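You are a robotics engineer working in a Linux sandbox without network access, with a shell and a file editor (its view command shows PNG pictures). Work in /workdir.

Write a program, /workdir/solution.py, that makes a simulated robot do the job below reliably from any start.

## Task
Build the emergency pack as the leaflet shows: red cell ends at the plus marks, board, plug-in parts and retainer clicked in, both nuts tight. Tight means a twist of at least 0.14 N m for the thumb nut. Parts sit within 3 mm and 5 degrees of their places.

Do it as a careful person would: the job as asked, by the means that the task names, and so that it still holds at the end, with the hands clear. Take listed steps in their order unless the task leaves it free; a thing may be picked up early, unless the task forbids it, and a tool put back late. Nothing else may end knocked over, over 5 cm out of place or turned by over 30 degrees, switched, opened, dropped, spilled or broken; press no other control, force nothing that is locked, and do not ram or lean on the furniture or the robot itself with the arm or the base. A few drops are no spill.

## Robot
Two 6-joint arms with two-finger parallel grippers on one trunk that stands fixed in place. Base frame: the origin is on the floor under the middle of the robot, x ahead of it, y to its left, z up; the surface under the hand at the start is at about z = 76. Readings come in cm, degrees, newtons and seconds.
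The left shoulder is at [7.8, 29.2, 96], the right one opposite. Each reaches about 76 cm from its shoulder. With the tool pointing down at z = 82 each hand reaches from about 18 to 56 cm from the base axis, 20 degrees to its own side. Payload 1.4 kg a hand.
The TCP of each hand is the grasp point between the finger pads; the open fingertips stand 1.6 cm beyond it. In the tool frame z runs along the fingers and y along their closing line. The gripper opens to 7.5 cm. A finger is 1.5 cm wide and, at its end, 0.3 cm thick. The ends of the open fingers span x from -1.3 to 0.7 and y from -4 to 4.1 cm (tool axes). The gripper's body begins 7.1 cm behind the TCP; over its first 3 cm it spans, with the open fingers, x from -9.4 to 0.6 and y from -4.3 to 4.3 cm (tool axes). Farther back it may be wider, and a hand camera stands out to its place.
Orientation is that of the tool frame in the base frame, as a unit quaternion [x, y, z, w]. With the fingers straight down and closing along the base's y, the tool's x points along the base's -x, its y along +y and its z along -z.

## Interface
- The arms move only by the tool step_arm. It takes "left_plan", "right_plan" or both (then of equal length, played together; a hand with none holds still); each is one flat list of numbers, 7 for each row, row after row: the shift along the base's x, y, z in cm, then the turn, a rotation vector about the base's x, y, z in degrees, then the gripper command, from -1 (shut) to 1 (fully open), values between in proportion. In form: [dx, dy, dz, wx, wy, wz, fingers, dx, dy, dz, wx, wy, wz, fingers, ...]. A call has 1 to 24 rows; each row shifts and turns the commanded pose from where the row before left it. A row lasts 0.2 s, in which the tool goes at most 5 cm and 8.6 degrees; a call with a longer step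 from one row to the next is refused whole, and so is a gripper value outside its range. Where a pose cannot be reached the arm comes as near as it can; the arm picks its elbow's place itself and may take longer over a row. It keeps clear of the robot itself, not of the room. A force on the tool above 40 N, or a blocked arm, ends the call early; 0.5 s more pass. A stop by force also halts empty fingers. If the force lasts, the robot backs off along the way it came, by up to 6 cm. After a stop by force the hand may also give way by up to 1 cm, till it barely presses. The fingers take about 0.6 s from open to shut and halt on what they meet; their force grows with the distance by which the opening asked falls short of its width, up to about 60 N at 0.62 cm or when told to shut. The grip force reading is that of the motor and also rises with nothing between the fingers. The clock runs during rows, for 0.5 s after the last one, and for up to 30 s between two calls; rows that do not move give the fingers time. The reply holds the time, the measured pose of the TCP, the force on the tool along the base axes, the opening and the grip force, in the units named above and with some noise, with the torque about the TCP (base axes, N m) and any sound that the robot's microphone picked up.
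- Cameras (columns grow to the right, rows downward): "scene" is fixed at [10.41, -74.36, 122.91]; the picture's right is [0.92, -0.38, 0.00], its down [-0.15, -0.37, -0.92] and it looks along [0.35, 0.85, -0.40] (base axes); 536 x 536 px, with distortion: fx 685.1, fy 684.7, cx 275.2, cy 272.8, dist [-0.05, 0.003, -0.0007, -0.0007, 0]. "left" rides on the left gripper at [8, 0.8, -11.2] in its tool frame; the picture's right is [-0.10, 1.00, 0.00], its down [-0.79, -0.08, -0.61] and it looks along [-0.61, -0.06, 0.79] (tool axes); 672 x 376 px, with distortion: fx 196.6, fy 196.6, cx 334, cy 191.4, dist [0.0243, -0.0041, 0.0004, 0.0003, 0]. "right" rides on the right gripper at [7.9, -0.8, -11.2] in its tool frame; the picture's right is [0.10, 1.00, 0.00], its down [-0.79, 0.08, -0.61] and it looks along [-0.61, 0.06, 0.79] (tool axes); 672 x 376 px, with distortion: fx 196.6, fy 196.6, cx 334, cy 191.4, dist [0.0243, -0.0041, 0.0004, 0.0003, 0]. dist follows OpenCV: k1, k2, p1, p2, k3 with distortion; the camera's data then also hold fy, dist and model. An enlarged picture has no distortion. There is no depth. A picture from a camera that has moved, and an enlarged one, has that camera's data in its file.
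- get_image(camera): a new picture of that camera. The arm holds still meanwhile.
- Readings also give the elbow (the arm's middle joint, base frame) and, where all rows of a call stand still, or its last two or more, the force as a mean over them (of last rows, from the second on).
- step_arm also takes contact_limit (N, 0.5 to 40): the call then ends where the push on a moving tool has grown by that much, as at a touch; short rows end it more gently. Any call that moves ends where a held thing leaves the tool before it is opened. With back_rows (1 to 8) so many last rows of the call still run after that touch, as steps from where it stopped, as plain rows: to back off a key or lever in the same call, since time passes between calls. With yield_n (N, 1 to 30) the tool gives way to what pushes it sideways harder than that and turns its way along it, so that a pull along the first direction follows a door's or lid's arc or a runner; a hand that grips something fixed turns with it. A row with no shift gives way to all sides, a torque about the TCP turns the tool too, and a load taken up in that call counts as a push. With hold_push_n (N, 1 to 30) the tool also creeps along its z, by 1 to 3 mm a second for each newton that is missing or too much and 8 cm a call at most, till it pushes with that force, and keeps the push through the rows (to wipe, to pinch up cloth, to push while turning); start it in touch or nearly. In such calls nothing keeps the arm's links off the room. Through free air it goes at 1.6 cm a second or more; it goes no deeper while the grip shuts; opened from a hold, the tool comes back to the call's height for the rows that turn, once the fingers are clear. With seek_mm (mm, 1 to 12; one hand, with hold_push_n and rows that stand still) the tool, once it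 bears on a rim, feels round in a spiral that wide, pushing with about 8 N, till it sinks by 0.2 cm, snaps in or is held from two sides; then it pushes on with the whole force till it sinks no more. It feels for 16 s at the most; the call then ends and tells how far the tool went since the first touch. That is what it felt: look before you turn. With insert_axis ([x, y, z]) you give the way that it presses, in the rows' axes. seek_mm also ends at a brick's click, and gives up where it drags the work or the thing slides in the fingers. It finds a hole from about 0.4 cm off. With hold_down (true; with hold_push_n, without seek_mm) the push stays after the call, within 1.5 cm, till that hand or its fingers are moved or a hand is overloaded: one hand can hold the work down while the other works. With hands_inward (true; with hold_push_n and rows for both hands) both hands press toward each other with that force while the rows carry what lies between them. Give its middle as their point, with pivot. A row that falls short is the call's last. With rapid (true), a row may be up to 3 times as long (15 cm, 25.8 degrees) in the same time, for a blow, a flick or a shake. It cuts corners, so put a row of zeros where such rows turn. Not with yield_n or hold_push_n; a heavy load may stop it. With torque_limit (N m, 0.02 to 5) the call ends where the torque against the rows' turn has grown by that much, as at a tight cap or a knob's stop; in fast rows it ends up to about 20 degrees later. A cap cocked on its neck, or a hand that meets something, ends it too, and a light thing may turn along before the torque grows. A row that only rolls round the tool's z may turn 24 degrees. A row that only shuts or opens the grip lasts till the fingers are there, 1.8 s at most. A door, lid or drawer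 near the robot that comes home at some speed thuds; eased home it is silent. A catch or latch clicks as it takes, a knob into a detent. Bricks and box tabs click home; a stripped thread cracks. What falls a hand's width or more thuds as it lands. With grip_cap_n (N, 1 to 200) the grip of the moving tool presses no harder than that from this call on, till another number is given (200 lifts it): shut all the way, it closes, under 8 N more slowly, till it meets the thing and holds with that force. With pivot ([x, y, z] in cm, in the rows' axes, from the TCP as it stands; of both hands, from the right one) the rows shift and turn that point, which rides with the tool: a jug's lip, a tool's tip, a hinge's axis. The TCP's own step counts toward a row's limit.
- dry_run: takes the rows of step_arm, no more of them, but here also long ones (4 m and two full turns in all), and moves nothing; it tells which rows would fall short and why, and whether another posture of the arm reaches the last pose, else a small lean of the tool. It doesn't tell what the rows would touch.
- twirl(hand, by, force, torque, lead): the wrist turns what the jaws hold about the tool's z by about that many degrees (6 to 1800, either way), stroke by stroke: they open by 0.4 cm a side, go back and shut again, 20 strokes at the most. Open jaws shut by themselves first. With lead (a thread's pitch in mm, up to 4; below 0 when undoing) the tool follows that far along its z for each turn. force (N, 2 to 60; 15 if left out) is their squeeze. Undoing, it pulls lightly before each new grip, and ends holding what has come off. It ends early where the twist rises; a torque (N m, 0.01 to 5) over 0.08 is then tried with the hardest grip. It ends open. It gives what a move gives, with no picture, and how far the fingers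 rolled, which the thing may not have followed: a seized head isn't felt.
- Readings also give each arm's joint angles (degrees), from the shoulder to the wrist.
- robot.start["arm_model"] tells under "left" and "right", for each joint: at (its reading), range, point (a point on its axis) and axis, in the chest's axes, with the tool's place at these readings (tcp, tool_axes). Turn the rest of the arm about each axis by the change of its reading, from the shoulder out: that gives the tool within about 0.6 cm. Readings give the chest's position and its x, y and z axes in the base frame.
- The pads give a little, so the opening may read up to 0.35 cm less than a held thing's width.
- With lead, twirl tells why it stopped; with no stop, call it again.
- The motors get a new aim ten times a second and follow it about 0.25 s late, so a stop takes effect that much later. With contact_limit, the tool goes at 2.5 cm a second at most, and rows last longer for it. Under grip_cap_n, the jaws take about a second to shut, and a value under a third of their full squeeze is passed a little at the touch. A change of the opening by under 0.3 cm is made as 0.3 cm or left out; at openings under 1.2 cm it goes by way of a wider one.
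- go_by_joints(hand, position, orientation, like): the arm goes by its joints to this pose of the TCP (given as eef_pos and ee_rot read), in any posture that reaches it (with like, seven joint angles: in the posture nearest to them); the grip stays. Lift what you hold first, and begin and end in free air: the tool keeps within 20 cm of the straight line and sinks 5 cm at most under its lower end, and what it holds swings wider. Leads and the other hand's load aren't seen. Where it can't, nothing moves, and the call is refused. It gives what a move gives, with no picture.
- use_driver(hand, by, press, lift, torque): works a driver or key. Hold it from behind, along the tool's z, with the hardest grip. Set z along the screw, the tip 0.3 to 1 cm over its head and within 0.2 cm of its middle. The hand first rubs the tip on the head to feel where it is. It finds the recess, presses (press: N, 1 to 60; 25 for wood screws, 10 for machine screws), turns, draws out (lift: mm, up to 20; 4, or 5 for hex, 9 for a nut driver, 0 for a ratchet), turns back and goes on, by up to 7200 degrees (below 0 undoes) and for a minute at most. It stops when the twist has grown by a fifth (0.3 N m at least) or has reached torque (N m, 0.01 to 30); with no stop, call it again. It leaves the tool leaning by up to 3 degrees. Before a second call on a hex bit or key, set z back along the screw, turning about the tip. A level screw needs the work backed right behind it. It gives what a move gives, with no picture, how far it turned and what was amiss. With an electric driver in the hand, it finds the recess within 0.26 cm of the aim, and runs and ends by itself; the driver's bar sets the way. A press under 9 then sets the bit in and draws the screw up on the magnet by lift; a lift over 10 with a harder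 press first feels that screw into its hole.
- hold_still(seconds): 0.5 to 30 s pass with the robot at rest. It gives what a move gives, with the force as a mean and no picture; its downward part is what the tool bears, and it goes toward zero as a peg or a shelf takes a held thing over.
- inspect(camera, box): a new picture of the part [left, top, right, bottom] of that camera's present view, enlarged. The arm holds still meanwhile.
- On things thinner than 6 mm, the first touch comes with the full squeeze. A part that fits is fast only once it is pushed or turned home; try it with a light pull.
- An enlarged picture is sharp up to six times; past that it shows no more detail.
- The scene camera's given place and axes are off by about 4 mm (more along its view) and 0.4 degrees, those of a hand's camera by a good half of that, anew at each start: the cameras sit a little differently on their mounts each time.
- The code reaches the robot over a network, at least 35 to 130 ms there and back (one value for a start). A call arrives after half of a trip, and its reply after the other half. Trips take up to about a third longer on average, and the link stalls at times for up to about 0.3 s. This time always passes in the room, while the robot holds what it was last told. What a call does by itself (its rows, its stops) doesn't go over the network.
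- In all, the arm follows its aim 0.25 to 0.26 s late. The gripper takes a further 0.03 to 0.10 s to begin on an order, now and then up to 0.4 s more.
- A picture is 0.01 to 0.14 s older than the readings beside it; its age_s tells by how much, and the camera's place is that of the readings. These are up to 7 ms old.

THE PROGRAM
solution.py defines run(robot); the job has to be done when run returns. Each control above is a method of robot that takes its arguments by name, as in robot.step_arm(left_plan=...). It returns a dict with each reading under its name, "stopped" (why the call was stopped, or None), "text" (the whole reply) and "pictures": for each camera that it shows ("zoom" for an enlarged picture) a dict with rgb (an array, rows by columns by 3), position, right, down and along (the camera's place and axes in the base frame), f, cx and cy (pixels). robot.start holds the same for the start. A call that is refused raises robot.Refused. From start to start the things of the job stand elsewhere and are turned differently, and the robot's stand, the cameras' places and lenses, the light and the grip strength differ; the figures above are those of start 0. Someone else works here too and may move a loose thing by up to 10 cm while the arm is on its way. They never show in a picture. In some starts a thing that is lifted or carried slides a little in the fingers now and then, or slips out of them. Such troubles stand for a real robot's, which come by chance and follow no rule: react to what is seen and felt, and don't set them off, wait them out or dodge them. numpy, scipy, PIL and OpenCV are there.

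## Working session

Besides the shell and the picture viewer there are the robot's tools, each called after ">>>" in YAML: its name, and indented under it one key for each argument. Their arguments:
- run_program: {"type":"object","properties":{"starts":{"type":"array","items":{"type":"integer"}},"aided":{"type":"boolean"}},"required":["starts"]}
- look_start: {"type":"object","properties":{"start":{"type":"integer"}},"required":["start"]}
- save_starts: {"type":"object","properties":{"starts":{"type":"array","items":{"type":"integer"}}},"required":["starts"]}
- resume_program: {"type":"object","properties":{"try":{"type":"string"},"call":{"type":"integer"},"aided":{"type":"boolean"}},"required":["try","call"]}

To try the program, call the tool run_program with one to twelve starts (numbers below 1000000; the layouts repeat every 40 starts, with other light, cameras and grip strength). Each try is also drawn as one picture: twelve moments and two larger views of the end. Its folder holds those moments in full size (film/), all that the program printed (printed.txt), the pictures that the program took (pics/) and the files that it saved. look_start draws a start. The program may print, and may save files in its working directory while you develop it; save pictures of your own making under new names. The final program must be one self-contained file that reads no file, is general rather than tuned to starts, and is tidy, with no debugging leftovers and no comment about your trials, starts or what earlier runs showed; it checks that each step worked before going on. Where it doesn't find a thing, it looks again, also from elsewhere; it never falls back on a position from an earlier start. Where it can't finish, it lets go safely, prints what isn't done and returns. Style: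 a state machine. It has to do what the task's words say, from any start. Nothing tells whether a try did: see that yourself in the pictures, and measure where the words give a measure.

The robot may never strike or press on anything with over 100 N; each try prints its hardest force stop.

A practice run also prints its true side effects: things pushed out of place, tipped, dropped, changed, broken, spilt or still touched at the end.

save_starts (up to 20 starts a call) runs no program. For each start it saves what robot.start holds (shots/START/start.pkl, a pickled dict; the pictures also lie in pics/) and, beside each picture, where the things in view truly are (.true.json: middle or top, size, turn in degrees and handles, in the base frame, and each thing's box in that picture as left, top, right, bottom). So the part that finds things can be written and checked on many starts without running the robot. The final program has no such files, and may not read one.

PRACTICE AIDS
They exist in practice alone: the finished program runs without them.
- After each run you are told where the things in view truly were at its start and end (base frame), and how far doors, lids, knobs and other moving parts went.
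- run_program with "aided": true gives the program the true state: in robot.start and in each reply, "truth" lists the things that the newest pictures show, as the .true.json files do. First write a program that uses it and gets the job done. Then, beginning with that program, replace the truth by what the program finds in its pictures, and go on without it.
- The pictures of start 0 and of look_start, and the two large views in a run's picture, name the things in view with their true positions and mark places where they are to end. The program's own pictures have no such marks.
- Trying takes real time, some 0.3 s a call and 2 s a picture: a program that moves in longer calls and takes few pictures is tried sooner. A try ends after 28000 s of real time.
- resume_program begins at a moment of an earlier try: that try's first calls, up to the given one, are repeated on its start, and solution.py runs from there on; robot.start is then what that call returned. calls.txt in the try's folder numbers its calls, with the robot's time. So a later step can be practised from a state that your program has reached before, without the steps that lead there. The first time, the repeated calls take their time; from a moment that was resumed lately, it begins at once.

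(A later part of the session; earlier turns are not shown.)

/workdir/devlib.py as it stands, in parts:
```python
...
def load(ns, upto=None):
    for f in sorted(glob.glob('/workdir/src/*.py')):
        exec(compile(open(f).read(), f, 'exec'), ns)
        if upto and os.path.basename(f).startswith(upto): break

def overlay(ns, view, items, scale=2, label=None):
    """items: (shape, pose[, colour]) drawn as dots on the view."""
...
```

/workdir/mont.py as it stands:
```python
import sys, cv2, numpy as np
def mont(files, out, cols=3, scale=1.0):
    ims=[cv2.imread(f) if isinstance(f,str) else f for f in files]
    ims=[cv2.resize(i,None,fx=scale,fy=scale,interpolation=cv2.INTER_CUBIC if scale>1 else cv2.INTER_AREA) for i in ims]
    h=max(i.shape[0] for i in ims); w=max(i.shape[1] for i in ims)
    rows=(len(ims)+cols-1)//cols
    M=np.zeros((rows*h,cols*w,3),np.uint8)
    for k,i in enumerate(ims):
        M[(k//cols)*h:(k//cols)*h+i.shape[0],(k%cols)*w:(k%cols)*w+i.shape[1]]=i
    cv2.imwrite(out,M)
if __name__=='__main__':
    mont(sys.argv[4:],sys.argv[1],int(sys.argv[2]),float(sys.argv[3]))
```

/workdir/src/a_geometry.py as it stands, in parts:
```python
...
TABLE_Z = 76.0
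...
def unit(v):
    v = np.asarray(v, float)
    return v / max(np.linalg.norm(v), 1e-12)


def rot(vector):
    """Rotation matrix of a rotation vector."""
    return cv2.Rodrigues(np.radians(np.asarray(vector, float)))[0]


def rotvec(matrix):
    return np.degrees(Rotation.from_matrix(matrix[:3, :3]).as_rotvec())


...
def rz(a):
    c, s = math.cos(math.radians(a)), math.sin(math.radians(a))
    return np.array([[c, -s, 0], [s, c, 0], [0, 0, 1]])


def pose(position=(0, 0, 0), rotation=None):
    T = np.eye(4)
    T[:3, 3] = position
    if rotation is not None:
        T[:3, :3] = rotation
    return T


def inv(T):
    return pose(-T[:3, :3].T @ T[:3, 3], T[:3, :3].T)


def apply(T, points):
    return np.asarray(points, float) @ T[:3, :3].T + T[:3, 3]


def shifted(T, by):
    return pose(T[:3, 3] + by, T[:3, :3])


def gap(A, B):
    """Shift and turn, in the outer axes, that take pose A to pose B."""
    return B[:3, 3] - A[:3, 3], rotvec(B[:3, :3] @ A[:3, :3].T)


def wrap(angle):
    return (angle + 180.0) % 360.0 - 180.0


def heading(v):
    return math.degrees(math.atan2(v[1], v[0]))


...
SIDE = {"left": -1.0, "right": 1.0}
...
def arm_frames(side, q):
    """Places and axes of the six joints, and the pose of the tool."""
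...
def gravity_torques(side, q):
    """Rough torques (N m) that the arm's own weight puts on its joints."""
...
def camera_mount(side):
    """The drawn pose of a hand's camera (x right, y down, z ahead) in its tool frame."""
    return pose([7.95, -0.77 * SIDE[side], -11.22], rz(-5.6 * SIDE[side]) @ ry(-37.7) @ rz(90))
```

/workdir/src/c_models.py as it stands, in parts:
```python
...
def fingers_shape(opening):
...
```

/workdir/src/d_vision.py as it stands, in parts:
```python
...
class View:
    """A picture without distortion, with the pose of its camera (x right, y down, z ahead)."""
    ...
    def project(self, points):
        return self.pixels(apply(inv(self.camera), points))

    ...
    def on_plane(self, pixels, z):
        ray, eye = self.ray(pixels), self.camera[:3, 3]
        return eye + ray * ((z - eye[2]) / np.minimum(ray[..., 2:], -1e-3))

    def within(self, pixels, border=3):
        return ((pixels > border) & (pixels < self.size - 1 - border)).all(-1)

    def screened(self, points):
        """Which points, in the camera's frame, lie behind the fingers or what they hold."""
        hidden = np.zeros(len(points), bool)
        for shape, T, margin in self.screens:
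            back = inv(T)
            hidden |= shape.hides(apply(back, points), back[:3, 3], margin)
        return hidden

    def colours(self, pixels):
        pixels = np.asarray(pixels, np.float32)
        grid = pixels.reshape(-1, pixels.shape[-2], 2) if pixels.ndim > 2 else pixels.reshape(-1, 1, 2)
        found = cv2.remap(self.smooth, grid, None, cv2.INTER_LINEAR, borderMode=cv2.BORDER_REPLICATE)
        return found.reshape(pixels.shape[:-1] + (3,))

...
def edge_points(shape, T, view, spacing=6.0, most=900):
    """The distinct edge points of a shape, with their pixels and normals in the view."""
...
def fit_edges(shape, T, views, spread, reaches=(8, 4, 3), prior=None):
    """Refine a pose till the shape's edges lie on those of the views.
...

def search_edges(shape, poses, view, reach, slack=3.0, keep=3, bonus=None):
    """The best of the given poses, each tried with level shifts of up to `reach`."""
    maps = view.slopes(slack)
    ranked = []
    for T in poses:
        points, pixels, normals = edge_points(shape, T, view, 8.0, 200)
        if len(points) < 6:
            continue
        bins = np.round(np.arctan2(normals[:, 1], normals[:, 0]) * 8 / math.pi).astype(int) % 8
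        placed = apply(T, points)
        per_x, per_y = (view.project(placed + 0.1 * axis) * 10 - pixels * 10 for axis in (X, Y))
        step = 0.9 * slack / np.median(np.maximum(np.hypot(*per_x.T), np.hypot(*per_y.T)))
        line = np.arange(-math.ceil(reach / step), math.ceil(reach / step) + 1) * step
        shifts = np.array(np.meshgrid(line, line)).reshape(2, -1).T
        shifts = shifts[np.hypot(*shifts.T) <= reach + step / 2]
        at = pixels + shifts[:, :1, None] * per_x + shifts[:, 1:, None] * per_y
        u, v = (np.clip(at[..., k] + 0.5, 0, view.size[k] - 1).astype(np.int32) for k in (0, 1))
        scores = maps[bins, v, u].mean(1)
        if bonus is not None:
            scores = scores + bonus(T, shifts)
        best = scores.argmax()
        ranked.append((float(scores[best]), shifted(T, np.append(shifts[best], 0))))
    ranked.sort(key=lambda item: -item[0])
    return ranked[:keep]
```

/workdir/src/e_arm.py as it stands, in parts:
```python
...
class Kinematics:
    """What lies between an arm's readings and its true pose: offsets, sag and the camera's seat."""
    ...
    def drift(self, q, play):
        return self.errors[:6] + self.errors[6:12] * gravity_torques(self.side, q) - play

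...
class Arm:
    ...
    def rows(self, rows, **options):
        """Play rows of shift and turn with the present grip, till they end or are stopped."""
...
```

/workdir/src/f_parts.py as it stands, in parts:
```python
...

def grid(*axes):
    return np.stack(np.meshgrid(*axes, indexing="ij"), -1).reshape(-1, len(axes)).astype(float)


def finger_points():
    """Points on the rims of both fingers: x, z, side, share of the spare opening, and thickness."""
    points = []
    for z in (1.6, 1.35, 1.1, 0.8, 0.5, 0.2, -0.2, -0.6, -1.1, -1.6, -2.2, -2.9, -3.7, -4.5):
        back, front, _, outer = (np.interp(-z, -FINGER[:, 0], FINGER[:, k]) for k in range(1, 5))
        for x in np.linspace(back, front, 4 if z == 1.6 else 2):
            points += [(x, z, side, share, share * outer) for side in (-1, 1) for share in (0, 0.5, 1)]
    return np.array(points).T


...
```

View /workdir/tmp/m.png

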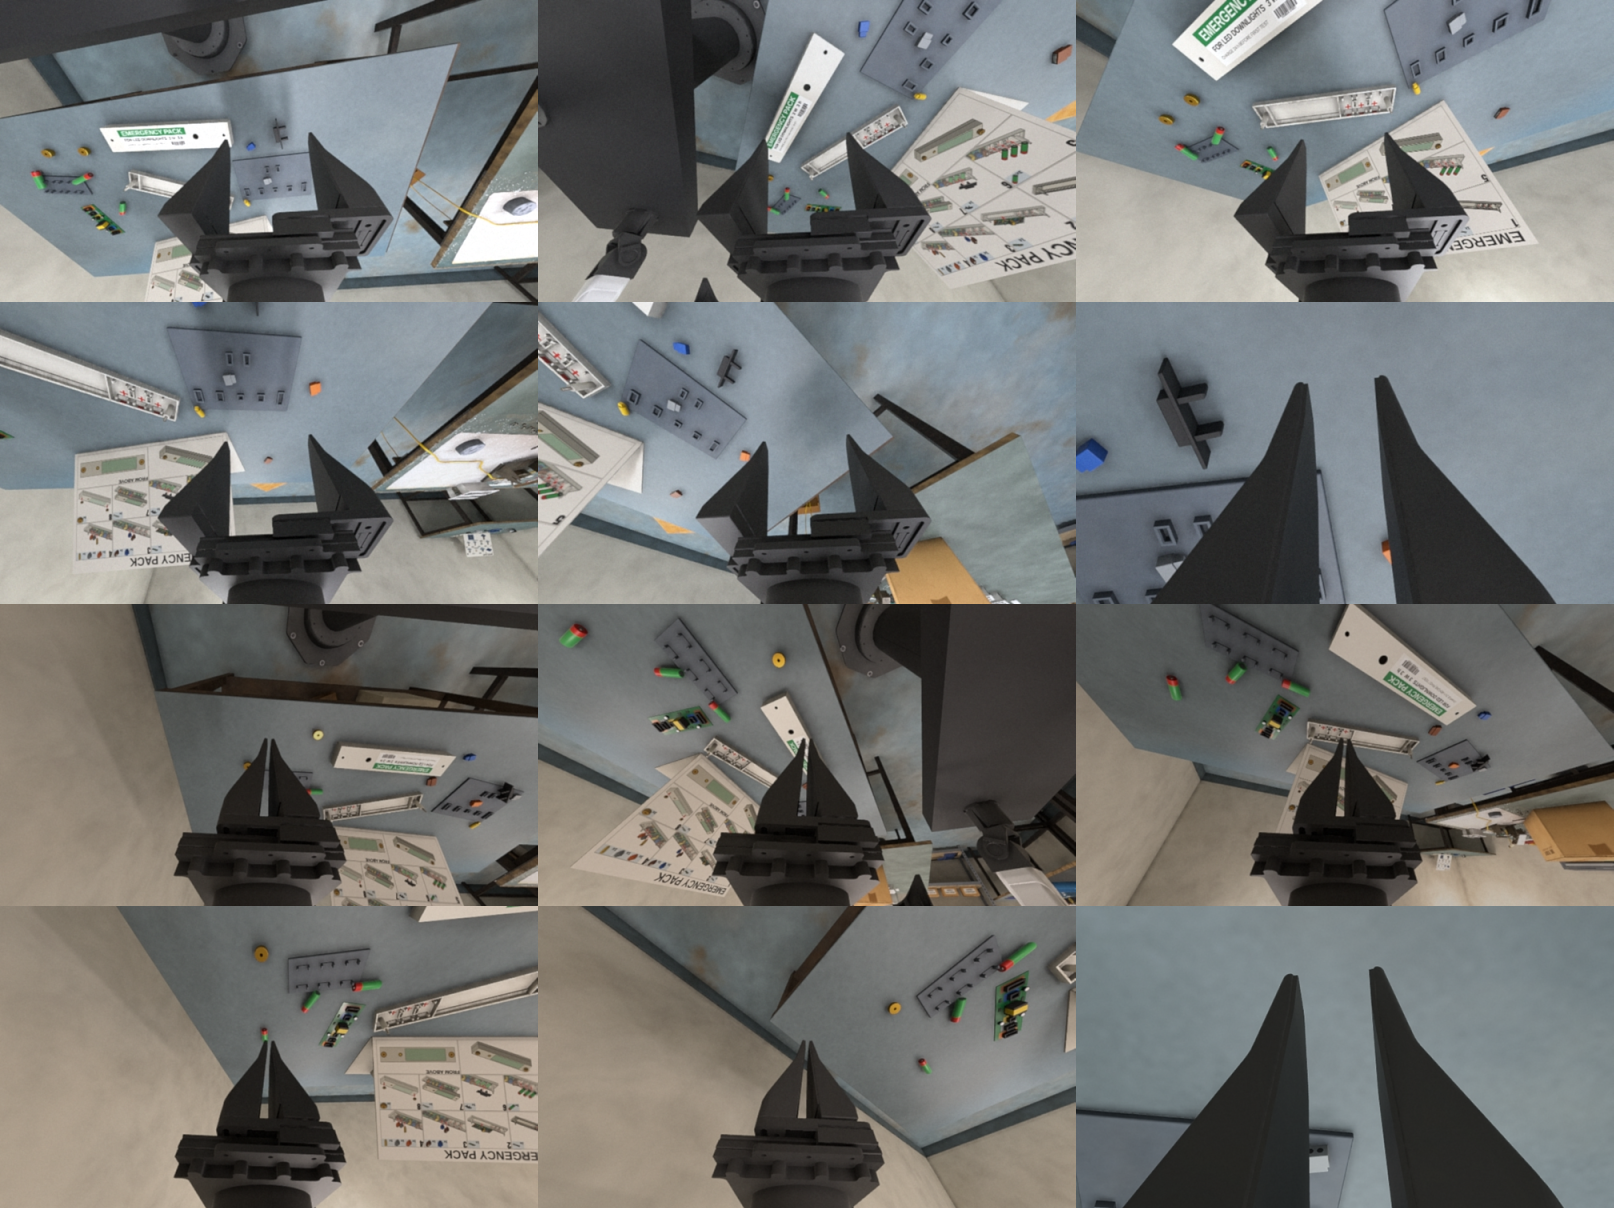

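```bash
cd /workdir && cat > off.py <<'E'
"""Offline access to survey logs."""
import sys,pickle,time,glob,json; sys.path.insert(0,'/workdir')
import devlib; devlib.load(globals())
from mont import mont
np.set_printoptions(precision=2,suppress=True,linewidth=200)
STARTS=[0,1,2,5,7,9,13,14,16,19]
NAME={'pack case':'case','pack cover':'cover','control board':'board','battery cell':'cell','thumb nut':'nut','cell rest':'rest','kitting block':'block','leaflet':'leaflet','fuse carrier':'fuse','current selector':'selector','test button':'button','lamp terminal':'lamp','mains terminal':'mains','cell retainer':'retainer'}
def survey(st,cal=None):
    L,tr=pickle.load(open(glob.glob(f'/workdir/runs/01[23]_start{st}/log.pkl')[0],'rb'))
    K={s:Kinematics(s) for s in SIDE}; views=[]
    for e in L:
        k=K[e['side']]
        if e['tag']=='fing':
            v=View(e['pic'],k.seat); f=fit_edges(fingers_shape(e['opening']),np.eye(4),[v],[.2]*3+[.25]*3,(14,8,5,3)); k.seat=inv(f.pose)@k.seat; k.fs=f.support
            if cal: k.errors=cal[e['side']].copy()
            continue
        v=View(e['pic'],k.tool(e['q'],e['play'])@k.mount); v.posture=(e['side'],e['q'],e['play']); v.tag=e['tag']
        tool=inv(k.mount); v.screens=[(fingers_shape(e['opening']),tool,0.08),(GRIPPER_BODY,tool,0.2)]; views.append(v)
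    return K,views,[(NAME[t['name']],t) for t in tr]
E
cat > tmp/s2.py <<'E'
from off import *
for st in STARTS:
    K,V,tr=survey(st)
    for s in SIDE:
        P=grid(np.arange(36,60,1.),np.arange(-35,35,1.),[76]); C=[]
        for v in V:
            if v.posture[0]!=s: continue
            px=v.project(P); ok=v.within(px)&(apply(inv(v.camera),P)[:,2]>1)&~v.screened(apply(inv(v.camera),P)); C.append(v.colours(px[ok]) if ok.any() else np.zeros((0,3)))
        C=np.vstack(C); t=np.median(C,0); L=np.log(C+5)-np.log(t+5); w=L[(L.mean(1)>0.25)&(L[:,0]-L[:,2]>0.12)]
        print(st,s,round(K[s].fs,2),t,'lum',np.percentile(L.mean(1),[10,25,75,85]),'white',np.median(w,0),len(w)/len(L))
E
./py tmp/s2.py
```

```text
0 left 0.93 [111.37 122.8  131.54] lum [-0.25 -0.11  0.15  0.23] white [0.5  0.38 0.3 ] 0.10255819313205808
0 right 0.96 [125.15 133.22 140.93] lum [-0.25 -0.08  0.06  0.1 ] white [0.52 0.42 0.35] 0.06309904153354633
1 left 0.92 [117.09 132.9  140.17] lum [-0.26 -0.12  0.11  0.27] white [0.46 0.34 0.26] 0.1557377049180328
1 right 0.33 [112.46 126.36 132.19] lum [-0.32 -0.11  0.1   0.18] white [0.42 0.31 0.24] 0.09693407100046104
2 left 0.95 [127.79 133.22 129.13] lum [-0.28 -0.12  0.11  0.2 ] white [0.59 0.52 0.45] 0.04275092936802974
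2 right 0.16 [141.95 144.62 134.73] lum [-0.32 -0.14  0.11  0.25] white [0.43 0.34 0.28] 0.033401967513154884
5 left 0.94 [108.09 121.98 125.26] lum [-0.27 -0.1   0.14  0.21] white [0.55 0.44 0.37] 0.11544387815574256
5 right 0.96 [147.76 173.11 185.8 ] lum [-0.28 -0.1   0.06  0.1 ] white [0.52 0.37 0.3 ] 0.08349716664739217
7 left 0.93 [105.39 115.75 117.84] lum [-0.3  -0.12  0.11  0.22] white [0.63 0.54 0.47] 0.1197191479233607
7 right 0.94 [106.81 108.77 106.51] lum [-0.37 -0.15  0.1   0.16] white [0.58 0.5  0.44] 0.08905677655677656
9 left 0.95 [144.95 149.18 143.35] lum [-0.27 -0.13  0.15  0.29] white [0.42 0.33 0.27] 0.035248953001396
9 right 0.96 [149.5  156.73 152.15] lum [-0.28 -0.11  0.1   0.22] white [0.41 0.33 0.28] 0.01926182237600923
13 left 0.33 [139.04 148.77 161.84] lum [-0.31 -0.13  0.14  0.22] white [0.52 0.44 0.37] 0.06390490761445215
13 right 0.12 [141.18 153.66 164.27] lum [-0.37 -0.15  0.15  0.28] white [0.54 0.46 0.39] 0.10535486119177605
14 left 0.93 [118.34 129.3  136.88] lum [-0.25 -0.11  0.09  0.19] white [0.56 0.47 0.39] 0.11268248175182481
14 right 0.95 [123.27 127.93 121.47] lum [-0.32 -0.12  0.09  0.14] white [0.54 0.45 0.38] 0.06049983037430736
16 left 0.97 [153.62 164.22 173.06] lum [-0.27 -0.14  0.13  0.17] white [0.39 0.29 0.23] 0.0369560211835137
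16 right 0.96 [119.73 125.44 130.73] lum [-0.28 -0.12  0.1   0.14] white [0.38 0.29 0.23] 0.06178880291306327
19 left 0.94 [119.88 128.48 140.08] lum [-0.36 -0.13  0.1   0.25] white [0.6  0.52 0.45] 0.13494973388527498
19 right 0.94 [110.94 114.73 114.09] lum [-0.39 -0.13  0.11  0.2 ] white [0.54 0.47 0.4 ] 0.070764582849175
```

```bash
cd /workdir && cat > tmp/s3.py <<'E'
from off import *
ims=[]
for st,s in ((1,'right'),(2,'right'),(13,'left'),(13,'right')):
    L,tr=pickle.load(open(f'runs/012_start{st}/log.pkl','rb')); e=[e for e in L if e['tag']=='fing' and e['side']==s][0]
    v=View(e['pic'],camera_mount(s)); print(e['opening'],v.f); sh=fingers_shape(e['opening']); f=fit_edges(sh,np.eye(4),[v],[.2]*3+[.25]*3,(14,8,5,3))
    ims.append(devlib.overlay(globals(),v,[(sh,np.eye(4),(0,255,255)),(sh,f.pose)],1))
mont(ims,'tmp/m.png',2,1)
E
./py tmp/s3.py
```

```text
1.46 808.6
1.51 808.6
1.53 809.0
1.53 808.6
```

View /workdir/tmp/m.png

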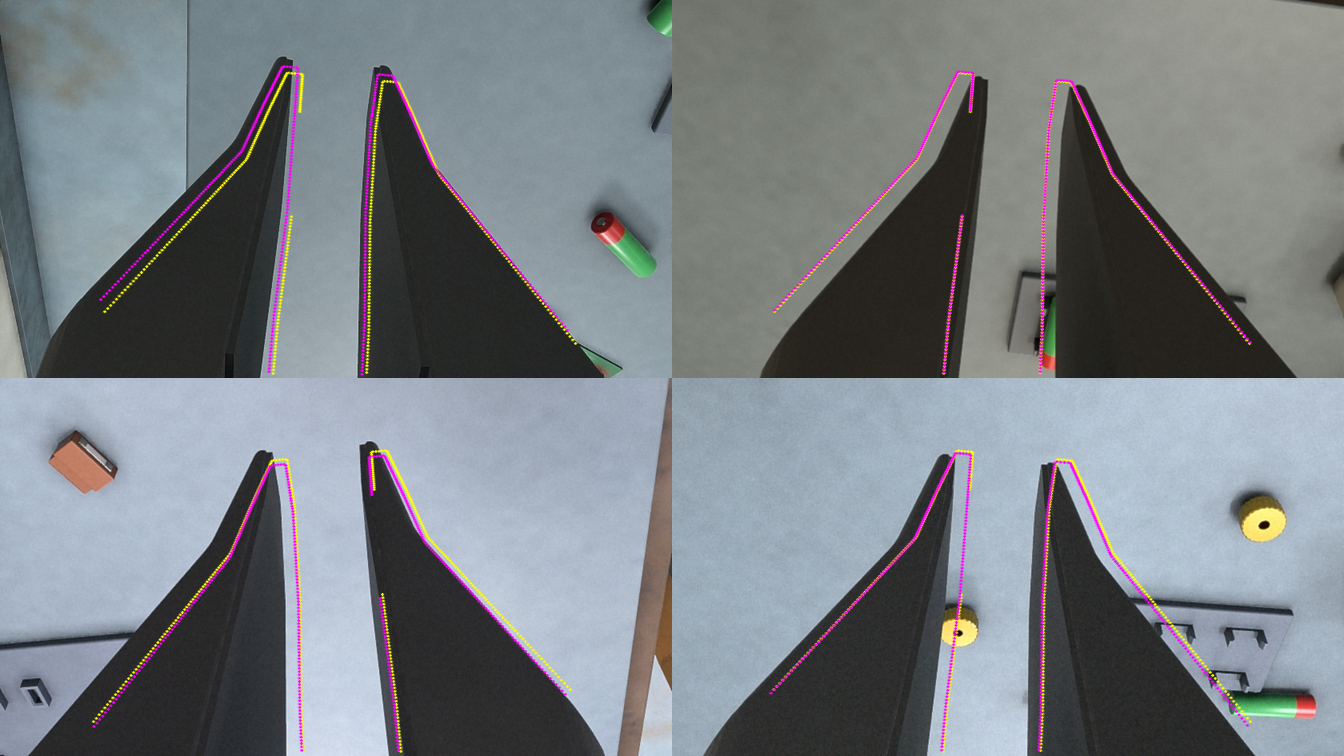

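```bash
cd /workdir && python3 - <<'E'
p='src/d_vision.py'; s=open(p).read()
old=s[s.index('def search_edges'):]
new='''def search_edges(shape, poses, view, reach, slack=3.0, keep=3, axes=(X, Y)):
    """The best of the given poses, with their scores; each is tried with shifts of up to `reach` along two axes."""
    maps = view.slopes(slack)
    ranked = []
    for T in poses:
        points, pixels, normals = edge_points(shape, T, view, 8.0, 200)
        if len(points) < 6:
            continue
        bins = np.round(np.arctan2(normals[:, 1], normals[:, 0]) * 8 / math.pi).astype(int) % 8
        placed = apply(T, points)
        first, second = (view.project(placed + 0.1 * axis) * 10 - pixels * 10 for axis in axes)
        step = max(0.9 * slack / np.median(np.maximum(np.hypot(*first.T), np.hypot(*second.T))), reach / 30)
        line = np.arange(-math.ceil(reach / step), math.ceil(reach / step) + 1) * step
        shifts = grid(line, line)
        shifts = shifts[np.hypot(*shifts.T) <= reach + step / 2]
        at = pixels + shifts[:, :1, None] * first + shifts[:, 1:, None] * second
        u, v = (np.clip(at[..., k] + 0.5, 0, view.size[k] - 1).astype(np.int32) for k in (0, 1))
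        scores = maps[bins, v, u].mean(1)
        best = scores.argmax()
        ranked.append((float(scores[best]), shifted(T, shifts[best] @ np.array(axes))))
    ranked.sort(key=lambda item: -item[0])
    return ranked[:keep]


def across_sight(view, point):
    """Two axes square to the line of sight to a point."""
    sight = unit(point - view.camera[:3, 3])
    first = unit(np.cross(view.camera[:3, 1], sight))
    return first, np.cross(sight, first)


def spread_about(T, centre, shifts, turns, axes=np.eye(3)):
    """Covariance, in the own axes of pose T, of shifts along given axes and turns about them at `centre`."""
    R = T[:3, :3]
    J = np.zeros((6, 6))
    J[:3, :3] = J[3:, 3:] = R.T @ axes
    J[:3, 3:] = R.T @ np.radians(np.cross(axes.T, T[:3, 3] - centre)).T
    return J @ np.diag(np.square(np.append(shifts * np.ones(3), turns * np.ones(3)))) @ J.T
'''
s=s.replace(old,new); open(p,'w').write(s)
p='src/f_parts.py'; s=open(p).read()
g=s[s.index('def grid('):s.index('def finger_points')]
s=s.replace(g,''); open(p,'w').write(s)
p='src/a_geometry.py'; s=open(p).read()
s=s.replace('def rot(vector):',g+'def rot(vector):'); open(p,'w').write(s)
E
cat > src/h_calibration.py <<'E'


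# ------------------------------------------------------------- calibration

SIGHT_NOISE = np.diag(np.square([0.03, 0.03, 0.03, 0.12, 0.08, 0.08]))


def find_seat(view, opening):
    """The pose of a hand's camera in its tool frame, from a picture of the fingers; None if they don't show."""
    shape, screens = fingers_shape(opening), view.screens
    view.screens, tool = [], view.camera @ screens[0][1]
    _, start = search_edges(shape, [tool], view, 0.9, 5, 1, across_sight(view, tool[:3, 3]))[0]
    fit = fit_edges(shape, start, [view], [0.2] * 3 + [0.25] * 3, (10, 8, 5, 3), tool)
    view.screens = screens
    return inv(fit.pose) @ view.camera if fit.support > 0.7 else None


class Calibration:
    """Finds both arms' errors from pictures of things that lie flat on the table."""

    def __init__(self, kinematics):
        self.kinematics = kinematics
        self.marks = {}          # name: pose
        self.sightings = {}      # (view, name): pose in the camera's frame, weights
        self.covariance = None

    def camera(self, posture):
        side, q, play = posture
        return self.kinematics[side].tool(q, play) @ self.kinematics[side].mount

    def slopes(self, posture, name, T):
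        """How the pose at which a mark appears changes, in its own axes, with all the unknowns."""
        side, q, play = posture
        kinematics = self.kinematics[side]
        points, axes, tool = arm_frames(side, q + kinematics.drift(q, play))
        camera, R = tool @ kinematics.mount, T[:3, :3]
        points, axes = np.vstack([points, [camera[:3, 3]] * 3]), np.vstack([axes, camera[:3, :3].T])
        turns = np.hstack([np.radians(np.cross(axes, T[:3, 3] - points)) @ R, axes @ R]).T
        J = np.zeros((6, 36 + 3 * len(self.marks)))
        first, mark = 18 * list(SIDE).index(side), 36 + 3 * list(self.marks).index(name)
        J[:, first:first + 18] = np.hstack([turns[:, :6], turns[:, :6] * gravity_torques(side, q),
                                            np.vstack([R.T @ camera[:3, :3], np.zeros((3, 3))]), turns[:, 6:]])
        J[[0, 1, 5], [mark, mark + 1, mark + 2]] = -1
        return J

    def add(self, view, name, fit):
        self.marks.setdefault(name, pose([*fit.pose[:2, 3], TABLE_Z], rz(heading(fit.pose[:, 0]))))
        weights = np.linalg.cholesky(np.linalg.inv(np.linalg.inv(fit.information) + SIGHT_NOISE)).T
        self.sightings[view, name] = inv(view.camera) @ fit.pose, weights

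    def solve(self):
        """Fit the errors and the marks to the sightings; tells how far each sighting stays off, in sigmas."""
        stiffness = np.concatenate([Kinematics.SPREAD, Kinematics.SPREAD, np.full(3 * len(self.marks), 50.0)]) ** -2
        for tolerance in (300, 50, 15, 6, 4, 4):
            H = np.diag(stiffness)
            g = -stiffness * np.concatenate([self.kinematics[side].errors - Kinematics.USUAL for side in SIDE]
                                            + [np.zeros(3 * len(self.marks))])
            misses = {}
            for (view, name), (seen, weights) in self.sightings.items():
                T = self.camera(view.posture) @ seen
                off = inv(self.marks[name]) @ T
                J, error = weights @ self.slopes(view.posture, name, T), weights @ np.append(off[:3, 3], rotvec(off))
                misses[view, name] = np.linalg.norm(error)
                trust = 1 / (1 + (misses[view, name] / tolerance) ** 2)
                H += trust * J.T @ J
                g -= trust * J.T @ error
            self.covariance = np.linalg.inv(H)
            step = self.covariance @ g
            for k, side in enumerate(SIDE):
                self.kinematics[side].errors = self.kinematics[side].errors + step[18 * k:18 * k + 18]
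            for name, (x, y, turn) in zip(self.marks, step[36:].reshape(-1, 3)):
                self.marks[name] = self.marks[name] @ pose([x, y, 0], rz(turn))
        return misses

    def doubt(self, posture, name):
        """Covariance of the pose at which a mark will appear in this posture."""
        J = self.slopes(posture, name, self.marks[name])
        return J @ self.covariance @ J.T + SIGHT_NOISE

    def sight(self, view, name):
        """Look for a mark where it is expected, and keep the sighting if it is a good one."""
        view.camera = self.camera(view.posture)
        self.sightings.pop((view, name), None)
        shape, T = SHAPES[name], self.marks[name]
        if share_in_view(shape, T, view) < 0.7:
            return False
        doubt = 4 * self.doubt(view.posture, name)
        reach = 1.5 * math.sqrt(doubt[0, 0] + doubt[1, 1]) + 0.1
        starts = search_edges(shape, [T], view, min(reach, 3.0), 3, 1)
        fit = max((fit_edges(shape, start, [view], doubt, (8, 5, 3), T) for start in [T] + [s for _, s in starts]),
                  key=lambda found: found.support)
        fit = fit_edges(shape, fit.pose, [view], [1, 1, 1, 4, 4, 4], (3, 3))
        if fit.support > 0.6:
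            self.add(view, name, fit)
        return fit.support > 0.6


def share_in_view(shape, T, view):
    """How much of the span of a shape the picture shows, clear of the hand."""
    corners = shape.corners()
    points = apply(inv(view.camera) @ T, grid(*np.linspace(corners.min(0), corners.max(0), 4).T))
    return np.mean((points[:, 2] > 1) & view.within(view.pixels(points)) & ~view.screened(points))
E
cat > src/i_colours.py <<'E'


# ----------------------------------------------------------------- colours

def table_colour(views):
    """The usual colour of the table in one camera's pictures."""
    points = grid(np.arange(34, 60.0), np.arange(-36, 36.0), [TABLE_Z])
    found = []
    for view in views:
        seen = apply(inv(view.camera), points)
        shown = (seen[:, 2] > 1) & view.within(view.pixels(seen)) & ~view.screened(seen)
        found.append(view.colours(view.pixels(seen))[shown])
    return np.median(np.vstack(found), 0)


def tints(rgb, table):
    """Lightness, warmth (red against blue) and greenness, as logarithms of the ratios to the table's."""
    ratios = np.log(np.asarray(rgb, np.float32) + 8) - np.log(table + 8).astype(np.float32)
    return ratios @ np.array([[1 / 3, 1, -0.5], [1 / 3, 0, 1], [1 / 3, -1, -0.5]], np.float32)


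def long_white_things(view, table):
    """Middles and headings of the white patches that have about the size of the case."""
    light, warmth, _ = tints(view.smooth, table).transpose(2, 0, 1)
    white = ((light > 0.12) & (warmth > 0.07) & (light + warmth > 0.33)).astype(np.uint8)
    white = cv2.morphologyEx(white, cv2.MORPH_CLOSE, np.ones((3, 3), np.uint8))
    for outline in cv2.findContours(white, cv2.RETR_EXTERNAL, cv2.CHAIN_APPROX_SIMPLE)[0]:
        if cv2.contourArea(outline) > 600 and view.within(outline[:, 0], 1).all():
            middle, (length, width), angle = cv2.minAreaRect(
                view.on_plane(outline[:, 0], TABLE_Z + 1.3)[:, :2].astype(np.float32))
            if length < width:
                length, width, angle = width, length, angle + 90
            if 23 < length < 36 and 4.5 < width < 12:
                yield np.array(middle), angle


def first_sightings(view, table):
    """The case and the cover as far as a picture shows them whole: names and fits."""
    for middle, angle in long_white_things(view, table):
        fits = [(name, fit_edges(SHAPES[name], pose([*middle, TABLE_Z], rz(angle + turn)), [view],
                                 [2, 2, 2, 5, 5, 5], (14, 9, 6, 4, 3)))
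                for name in ("case", "cover") for turn in (0, 180)]
        yield sorted(fits, key=lambda item: -item[1].support)
E
python3 - <<'E'
p='/workdir/off.py'; s=open(p).read()
s=s.replace("f=fit_edges(fingers_shape(e['opening']),np.eye(4),[v],[.2]*3+[.25]*3,(14,8,5,3)); k.seat=inv(f.pose)@k.seat; k.fs=f.support","v.screens=[(None,inv(k.seat),0)]; k.seat=find_seat(v,e['opening'])")
open(p,'w').write(s)
E
cat > tmp/s4.py <<'E'
from off import *
for st in STARTS:
    K,V,tr=survey(st); t=time.time(); T={n:x for n,x in tr}
    print('==',st,[(gap(camera_mount(s),K[s].seat)) for s in SIDE])
    for s in SIDE:
        Vs=[v for v in V if v.posture[0]==s]; tc=table_colour(Vs); out=[]
        for i,v in enumerate(Vs):
            for fits in first_sightings(v,tc):
                n,f=fits[0]; d=np.linalg.norm(f.pose[:2,3]-T[n]['centre'][:2]); dy=wrap(heading(f.pose[:,0])-T[n]['yaw'])
                out.append(f'{i}{n[:2]} {f.support:.2f}/{fits[1][1].support:.2f} {d:.0f},{dy:.0f}')
        print(s,round(time.time()-t),' | '.join(out))
E
./py tmp/s4.py
```

```text
== 0 [(array([ 0.1 , -0.02, -0.25]), array([-0.1 ,  0.06, -0.13])), (array([-0.03, -0.01,  0.19]), array([0.17, 0.06, 0.04]))]
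left 1 0co 0.76/0.62 19,179 | 0co 0.88/0.70 1,3 | 1co 0.82/0.62 2,3 | 3co 0.74/0.61 16,179
right 1 0ca 0.66/0.64 3,-5 | 3co 0.77/0.68 17,173 | 3co 0.79/0.72 1,-4 | 6co 0.70/0.68 16,172 | 8ca 0.72/0.61 0,-4
== 1 [(array([-0.03, -0.04, -0.21]), array([-0.09,  0.09, -0.01])), (array([-0.19,  0.22, -0.14]), array([ 0.13, -0.1 ,  0.01]))]
left 1 0co 0.28/0.27 90,-37 | 0co 0.66/0.65 18,6 | 0co 0.99/0.80 1,2 | 1co 0.99/0.70 2,2 | 3co 0.71/0.68 18,7 | 3co 0.89/0.80 2,2
right 2 0co 0.72/0.68 15,4 | 0co 0.94/0.67 1,-3 | 2co 0.95/0.66 1,-3 | 3co 0.94/0.73 1,-4 | 6co 0.68/0.68 16,-177 | 8ca 0.71/0.54 1,-2
== 2 [(array([-0.07, -0.02,  0.04]), array([-0.12,  0.19, -0.07])), (array([ 0.14, -0.33, -0.21]), array([-0.21,  0.11,  0.01]))]
left 1 0co 0.63/0.59 1,-3 | 3co 0.65/0.63 4,178 | 6co 0.73/0.53 5,-5 | 7co 0.52/0.44 5,-5
right 1 11ca 0.65/0.65 1,-1
== 5 [(array([-0.17, -0.15,  0.16]), array([ 0.25,  0.02, -0.04])), (array([-0.11,  0.21,  0.23]), array([0.15, 0.07, 0.05]))]
left 1 0co 0.56/0.53 16,21 | 0co 0.92/0.73 1,-2 | 3co 0.93/0.56 2,-3 | 6co 0.67/0.63 18,21
right 1 0co 0.71/0.64 14,-158 | 0co 0.91/0.64 1,1 | 3co 0.91/0.71 0,0 | 6co 0.69/0.61 16,26
== 7 [(array([-0.16,  0.06,  0.43]), array([-0.09, -0.12, -0.25])), (array([ 0.19, -0.13,  0.07]), array([-0.01, -0.01,  0.09]))]
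left 1 0ca 0.59/0.59 2,178 | 0co 0.77/0.71 2,178 | 3co 0.84/0.71 15,15 | 6co 0.76/0.64 16,14 | 6co 0.92/0.73 1,-2 | 7co 0.83/0.63 1,-2 | 9co 0.67/0.63 15,15
right 1 0co 0.72/0.51 3,4
== 9 [(array([-0.06, -0.22,  0.2 ]), array([-0.1 , -0.01,  0.11])), (array([ 0.17, -0.18,  0.02]), array([-0.13, -0.16, -0.01]))]
left 0 3co 0.68/0.59 13,-11 | 6co 0.79/0.67 13,-11
right 1 6co 0.73/0.67 12,-11 | 8co 0.81/0.62 1,1
== 13 [(array([-0.34,  0.23,  0.21]), array([ 0.25,  0.04, -0.21])), (array([-0.04,  0.25,  0.14]), array([-0.23,  0.17,  0.13]))]
left 1 0ca 0.78/0.64 6,1 | 0co 0.97/0.69 2,3 | 3ca 0.72/0.66 3,-178 | 6co 0.99/0.71 1,4 | 7co 0.82/0.43 1,4 | 9co 0.70/0.67 23,-4
right 1 0co 0.90/0.74 2,1 | 3co 0.90/0.68 1,1 | 11ca 0.72/0.48 2,0
== 14 [(array([ 0.28, -0.03,  0.16]), array([-0.06,  0.1 , -0.1 ])), (array([-0.01,  0.02,  0.08]), array([-0.07,  0.21,  0.16]))]
left 0 0co 0.92/0.70 2,1 | 3co 0.94/0.74 0,2 | 6co 0.67/0.63 17,162
right 1 0co 0.74/0.67 15,161 | 0co 0.92/0.80 2,3 | 2co 0.70/0.52 2,3 | 3co 0.90/0.79 1,2 | 6co 0.70/0.69 17,161
== 16 [(array([-0.03,  0.14,  0.1 ]), array([ 0.04,  0.05, -0.09])), (array([-0.03, -0.12,  0.29]), array([0.04, 0.05, 0.23]))]
left 0 0co 0.61/0.53 15,1 | 0co 0.82/0.61 1,1 | 3co 0.85/0.62 3,0
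right 1 0co 0.72/0.64 11,1 | 0co 0.87/0.70 2,2 | 2co 0.66/0.66 12,1 | 3ca 0.17/0.16 27,-41 | 3co 0.70/0.67 11,1 | 3co 0.94/0.70 2,1
== 19 [(array([-0.16,  0.12,  0.23]), array([-0.12, -0.04, -0.1 ])), (array([-0.08, -0.04,  0.02]), array([-0.08,  0.14,  0.1 ]))]
left 0 0ca 0.75/0.68 2,0 | 0co 0.70/0.52 1,-1 | 6co 0.72/0.57 17,-174
right 1 0co 0.86/0.62 2,2 | 3co 0.67/0.53 19,-173 | 6co 0.61/0.53 22,-173 | 6co 0.83/0.67 2,1 | 8co 0.80/0.64 2,1 | 9co 0.72/0.53 52,-145
```

```bash
cd /workdir && python3 - <<'E'
p='/workdir/src/i_colours.py'; s=open(p).read()
s=s[:s.index('def long_white_things')]+'''def white_bars(view, table):
    """The case and the cover, as far as a picture shows them whole: names and rough poses."""
    light, warmth, green = tints(view.smooth, table).transpose(2, 0, 1)
    white = ((light > 0.1) & (warmth > 0.05) & (light + warmth > 0.3)) | (green > 0.1)
    white = cv2.morphologyEx(white.astype(np.uint8), cv2.MORPH_CLOSE, np.ones((3, 3), np.uint8))
    for outline in cv2.findContours(white, cv2.RETR_EXTERNAL, cv2.CHAIN_APPROX_SIMPLE)[0]:
        if cv2.contourArea(outline) < 600 or not view.within(outline[:, 0], 1).all():
            continue
        rim = view.on_plane(outline[:, 0], TABLE_Z + 1.3)[:, :2]
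        middle, (length, width), angle = cv2.minAreaRect(rim.astype(np.float32))
        if length < width:
            length, width, angle = width, length, angle + 90
        if not (23 < length < 36 and 4.5 < width < 12):
            continue
        inside = cv2.fillConvexPoly(np.zeros_like(white), cv2.convexHull(outline), 1) > 0
        for name, marked, least in (("cover", green > 0.1, 0.04), ("case", (warmth > 0.3) & (green < -0.08), 0.003)):
            if (marked & inside).sum() > least * inside.sum():
                mark = np.median(view.on_plane(np.argwhere(marked & inside)[:, ::-1], TABLE_Z + 1.3), 0)
                ahead = (mark[:2] - middle) @ rz(angle)[:2, 0] > 0
                yield name, pose([*middle, TABLE_Z], rz(angle + 180 * ahead))
                break
'''
open(p,'w').write(s)
E
cat > tmp/s4.py <<'E'
from off import *
out={}
for st in STARTS:
    K,V,tr=survey(st); t=time.time(); T={n:x for n,x in tr}; C=Calibration(K); print('==',st)
    for s in SIDE:
        Vs=[v for v in V if v.posture[0]==s]; tc=table_colour(Vs); o=[]
        for i,v in enumerate(Vs):
            for n,P in white_bars(v,tc):
                f=fit_edges(SHAPES[n],P,[v],[2,2,2,5,5,5],(14,9,6,4,3))
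                d=np.linalg.norm(f.pose[:2,3]-T[n]['centre'][:2]); dy=wrap(heading(f.pose[:,0])-T[n]['yaw'])
                o.append(f'{i}{n[:2]} {f.support:.2f} {d:.0f},{dy:.0f}')
                if f.support>0.66: C.add(v,n,f)
        print(s,' | '.join(o))
    m=C.solve(); print('miss',np.array(list(m.values())).round(0))
    for rnd in range(2):
        for v in V:
            for n in list(C.marks):
                if C.sight(v,n): m=C.solve()
    print('miss',np.array(list(m.values())).round(0),round(time.time()-t))
    print(*[f'{n} {C.marks[n][:2,3]-T[n]["centre"][:2]} {wrap(heading(C.marks[n][:,0])-T[n]["yaw"]):.1f}' for n in C.marks],*[K[s].errors[:6] for s in SIDE])
    out[st]={s:K[s].errors for s in SIDE}
pickle.dump(out,open('tmp/cal12.pkl','wb'))
E
./py tmp/s4.py
```

```text
== 0
left 0ca 0.57 1,5 | 0co 0.89 1,3 | 1co 0.82 2,3 | 3ca 0.60 2,4
right 0ca 0.66 3,-5 | 3co 0.81 1,-4 | 6ca 0.63 0,-4 | 8ca 0.72 0,-4
miss [1. 1. 2. 0.]
miss [1. 2. 5. 3. 1. 2. 2. 4. 2. 4. 1. 2.] 4
cover [ 0.6  -0.18] -0.5 case [ 0.52 -0.48] 0.1 [ 1.44 -0.03 -0.44 -2.18  1.17 -1.87] [-0.15 -0.47 -0.66 -0.87 -0.2  -4.2 ]
== 1
left 0ca 0.59 1,2 | 0co 0.99 1,2 | 1co 0.99 1,2 | 3ca 0.42 2,3 | 3co 0.89 2,2
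right 0ca 0.64 4,-3 | 0co 0.94 1,-3 | 2co 0.95 1,-3 | 3co 0.94 1,-4 | 6ca 0.67 1,-3 | 8ca 0.69 1,-2
miss [1. 1. 6. 1. 2. 5. 2. 4.]
miss [1. 2. 0. 5. 3. 1. 3. 1. 5. 2. 1. 1.] 3
cover [-0.71  0.54] 1.5 case [-1.11  1.03] 2.3 [-1.64 -0.89  1.01  1.81 -0.23 -1.63] [ 1.48 -0.68 -0.19 -1.66 -1.95 -2.97]
== 2
left 0co 0.37 11,170 | 0co 0.57 2,-3 | 3co 0.64 4,-2 | 6co 0.68 4,-5 | 7co 0.55 5,-5
right 3co 0.82 1,-2 | 6ca 0.66 2,-2 | 9ca 0.57 2,-1 | 11ca 0.63 1,-1
miss [4. 1. 2.]
miss [1. 1. 2. 1. 3. 2. 1. 3. 2. 4. 1. 2. 4.] 4
cover [-0.46  0.25] 1.7 case [-0.69  0.55] 1.7 [-1.44  0.01 -0.23  2.62 -1.71  2.56] [ 1.32  0.66 -1.16  0.74  2.04 -1.84]
== 5
left 0ca 0.52 2,-2 | 0co 0.93 1,-2 | 3co 0.93 2,-3 | 6ca 0.50 3,-1
right 0ca 0.63 2,-1 | 0co 0.85 1,1 | 3co 0.70 0,-180 | 6ca 0.61 1,-1
miss [  2.   8.   8. 455.]
miss [2. 1. 1. 1. 1. 2. 2.] 2
cover [-0.95  0.16] 0.6 [-0.16  0.43 -0.49  2.53  0.5   1.89] [ 0.46 -0.16 -0.36  0.42 -0.28  0.58]
== 7
left 0co 0.70 2,-1 | 6ca 0.62 2,-2 | 6co 0.93 1,-2 | 7co 0.83 1,-2
right 0co 0.71 3,4
miss [5. 2. 4. 3.]
miss [4. 5. 8. 1. 1. 1.] 1
cover [-1.43  1.35] 3.0 [-0.49 -1.2  -2.2   6.    1.32  4.69] [ 2.33 -0.42 -0.28 -1.02  0.07  1.39]
== 9
left 0ca 0.68 3,2 | 3ca 0.49 3,0 | 6ca 0.61 0,1
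right 8co 0.81 1,1
miss [0. 1.]
miss [2. 2. 0. 1. 1. 1. 1. 4. 1. 3. 1. 3. 2.] 3
case [-0.43  0.23] 0.5 cover [-0.35  0.14] 0.9 [-0.99  0.1   0.14  0.63 -1.34 -1.22] [ 0.28 -0.21 -0.78 -0.33 -0.28  0.15]
== 13
left 0ca 0.79 6,2 | 0co 0.97 2,3 | 3ca 0.63 3,3 | 6co 0.99 1,4 | 7co 0.82 1,4 | 9ca 0.70 3,4
right 0co 0.95 2,1 | 3co 0.89 1,1 | 9ca 0.63 3,2 | 11ca 0.73 2,0
miss [3. 1. 2. 4. 5. 1. 1. 2.]
miss [1. 2. 2. 4. 3. 3. 1. 3. 1. 2. 2. 2. 1. 3.] 5
case [-0.48  0.44] 0.3 cover [-0.07  0.35] 0.5 [-0.94 -0.51  0.5  -0.89 -2.01 -3.57] [ 0.31 -0.26 -0.6  -0.57 -0.65  1.11]
== 14
left 0co 0.92 2,1 | 3co 0.95 0,2 | 6ca 0.62 1,5
right 0ca 0.64 5,3 | 0co 0.92 2,3 | 2co 0.70 2,3 | 3ca 0.66 2,2 | 3co 0.91 1,2 | 6ca 0.67 2,3
miss [ 9.  3.  3. 19.  3.  1.  2.]
miss [1. 1. 4. 1. 3. 2. 1. 2. 1. 2. 1. 1. 2.] 4
cover [-0.34  0.27] -0.5 case [-0.52 -0.07] 0.1 [ 0.33 -0.09 -0.39  0.24  1.15 -2.14] [-0.92  0.56 -1.25  1.31 -2.28  1.92]
== 16
left 0ca 0.50 0,1 | 0co 0.82 1,1 | 3co 0.85 3,0
right 0ca 0.64 2,1 | 0co 0.87 2,2 | 2ca 0.64 2,1 | 3ca 0.65 2,1 | 3co 0.94 2,1
miss [ 5.  5. 13.  3.]
miss [1. 1. 3. 1. 1. 3. 6.] 2
cover [-0.24  0.41] 2.0 [-1.15 -0.15  1.38  0.67  0.89  0.25] [ 2.06 -1.8   0.73 -2.54  1.36  1.6 ]
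== 19
left 0ca 0.63 2,0 | 0co 0.70 1,-1 | 3co 0.74 2,-1 | 6ca 0.53 1,-1
right 0co 0.86 2,2 | 6ca 0.52 1,-1 | 6co 0.83 2,1 | 8co 0.80 2,1
miss [ 5. 10.  6.  1.  2.]
miss [2. 1. 1. 3. 1. 2.] 2
cover [0.78 0.6 ] 0.7 [-1.24  0.26 -1.46 -0.29 -0.55 -0.72] [-2.09 -0.09  0.16 -0.05 -1.19 -1.28]
```

```bash
cd /workdir && cat > tmp/s5.py <<'E'
from off import *
cal=pickle.load(open('tmp/cal12.pkl','rb')); ims=[]
xs=np.arange(100,0,-.4); ys=np.arange(80,-80,-.4); P=grid(xs,ys,[76]).astype(np.float32)
for st in STARTS:
    K,V,tr=survey(st,cal[st]); S=[]
    for s in SIDE:
        Vs=[v for v in V if v.posture[0]==s]; tc=table_colour(Vs)
        for v in Vs:
            if v.tag!='wide': continue
            seen=apply(inv(v.camera),P); px=v.pixels(seen); ok=(seen[:,2]>1)&v.within(px); i=np.flatnonzero(ok); ok[i[v.screened(seen[i])]]=False
            c=v.colours(px.reshape(len(xs),len(ys),2)).reshape(-1,3)/tc*[120,130,138]; c[~ok]=np.nan; S.append(c)
    M=np.nan_to_num(np.nanmedian(S,0)).clip(0,255).reshape(len(xs),len(ys),3)[:,:,::-1].astype(np.uint8).copy()
    for y in (-60,-40,0,40,60): cv2.line(M,(int((80-y)/.4),0),(int((80-y)/.4),250),(0,255,255),1)
    for x in (20,60): cv2.line(M,(0,int((100-x)/.4)),(400,int((100-x)/.4)),(0,255,255),1)
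    cv2.putText(M,str(st),(3,15),0,.6,(0,0,255),2); ims.append(M)
mont(ims,'tmp/m.png',4,1)
E
./py tmp/s5.py 2>/dev/null
```

```text
(no output)
```

View /workdir/tmp/m.png

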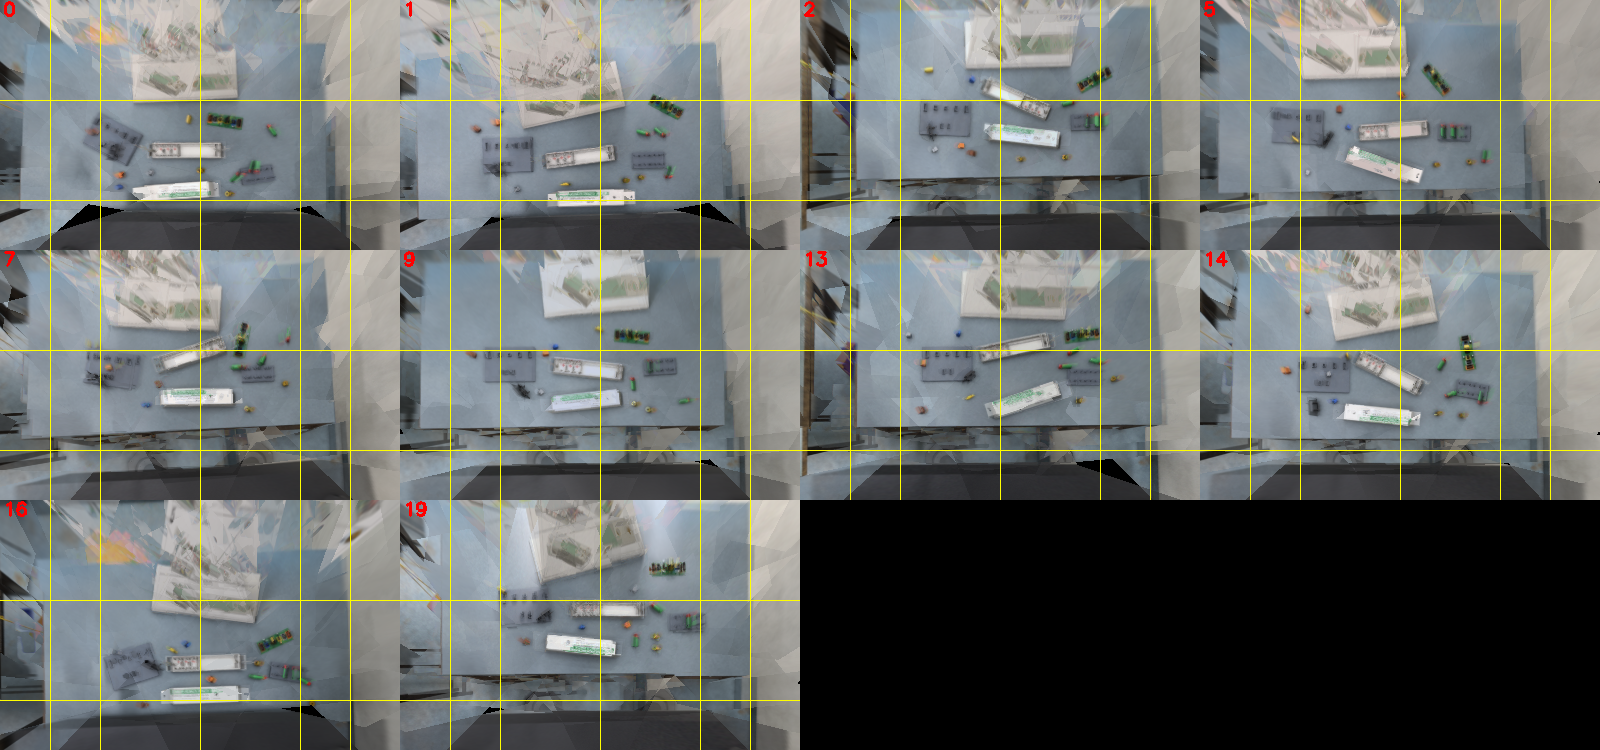

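```bash
cd /workdir && cat > tmp/s6.py <<'E'
from off import *
cal=pickle.load(open('tmp/cal12.pkl','rb')); rows={}
for st in STARTS:
    K,V,tr=survey(st,cal[st])
    for s in SIDE:
        Vs=[v for v in V if v.posture[0]==s]; tc=table_colour(Vs)
        for n,t in tr:
            if n in ('case','cover','leaflet','block','rest','board'): continue
            best=None
            for v in Vs:
                seen=apply(inv(v.camera),[t['centre']]); px=v.pixels(seen)
                if seen[0,2]>1 and v.within(px,30)[0] and not v.screened(seen)[0]:
                    sc=v.f/np.linalg.norm(seen)
                    if best is None or sc>best[0]: best=(sc,v,px[0])
            if best and best[0]>7:
                sc,v,px=best; r=int(sc*3.2); im=cv2.getRectSubPix(v.rgb,(2*r,2*r),tuple(map(float,px)))
                rows.setdefault(n,[]).append(cv2.resize((im/tc*[120,130,138]).clip(0,255).astype(np.uint8),(76,76))[:,:,::-1])
ims=[]
for n,r in rows.items(): ims+=(r+[np.zeros((76,76,3),np.uint8)]*20)[:20]
mont(ims,'tmp/m.png',20,1)
E
./py tmp/s6.py 2>/dev/null
```

```text
(no output)
```

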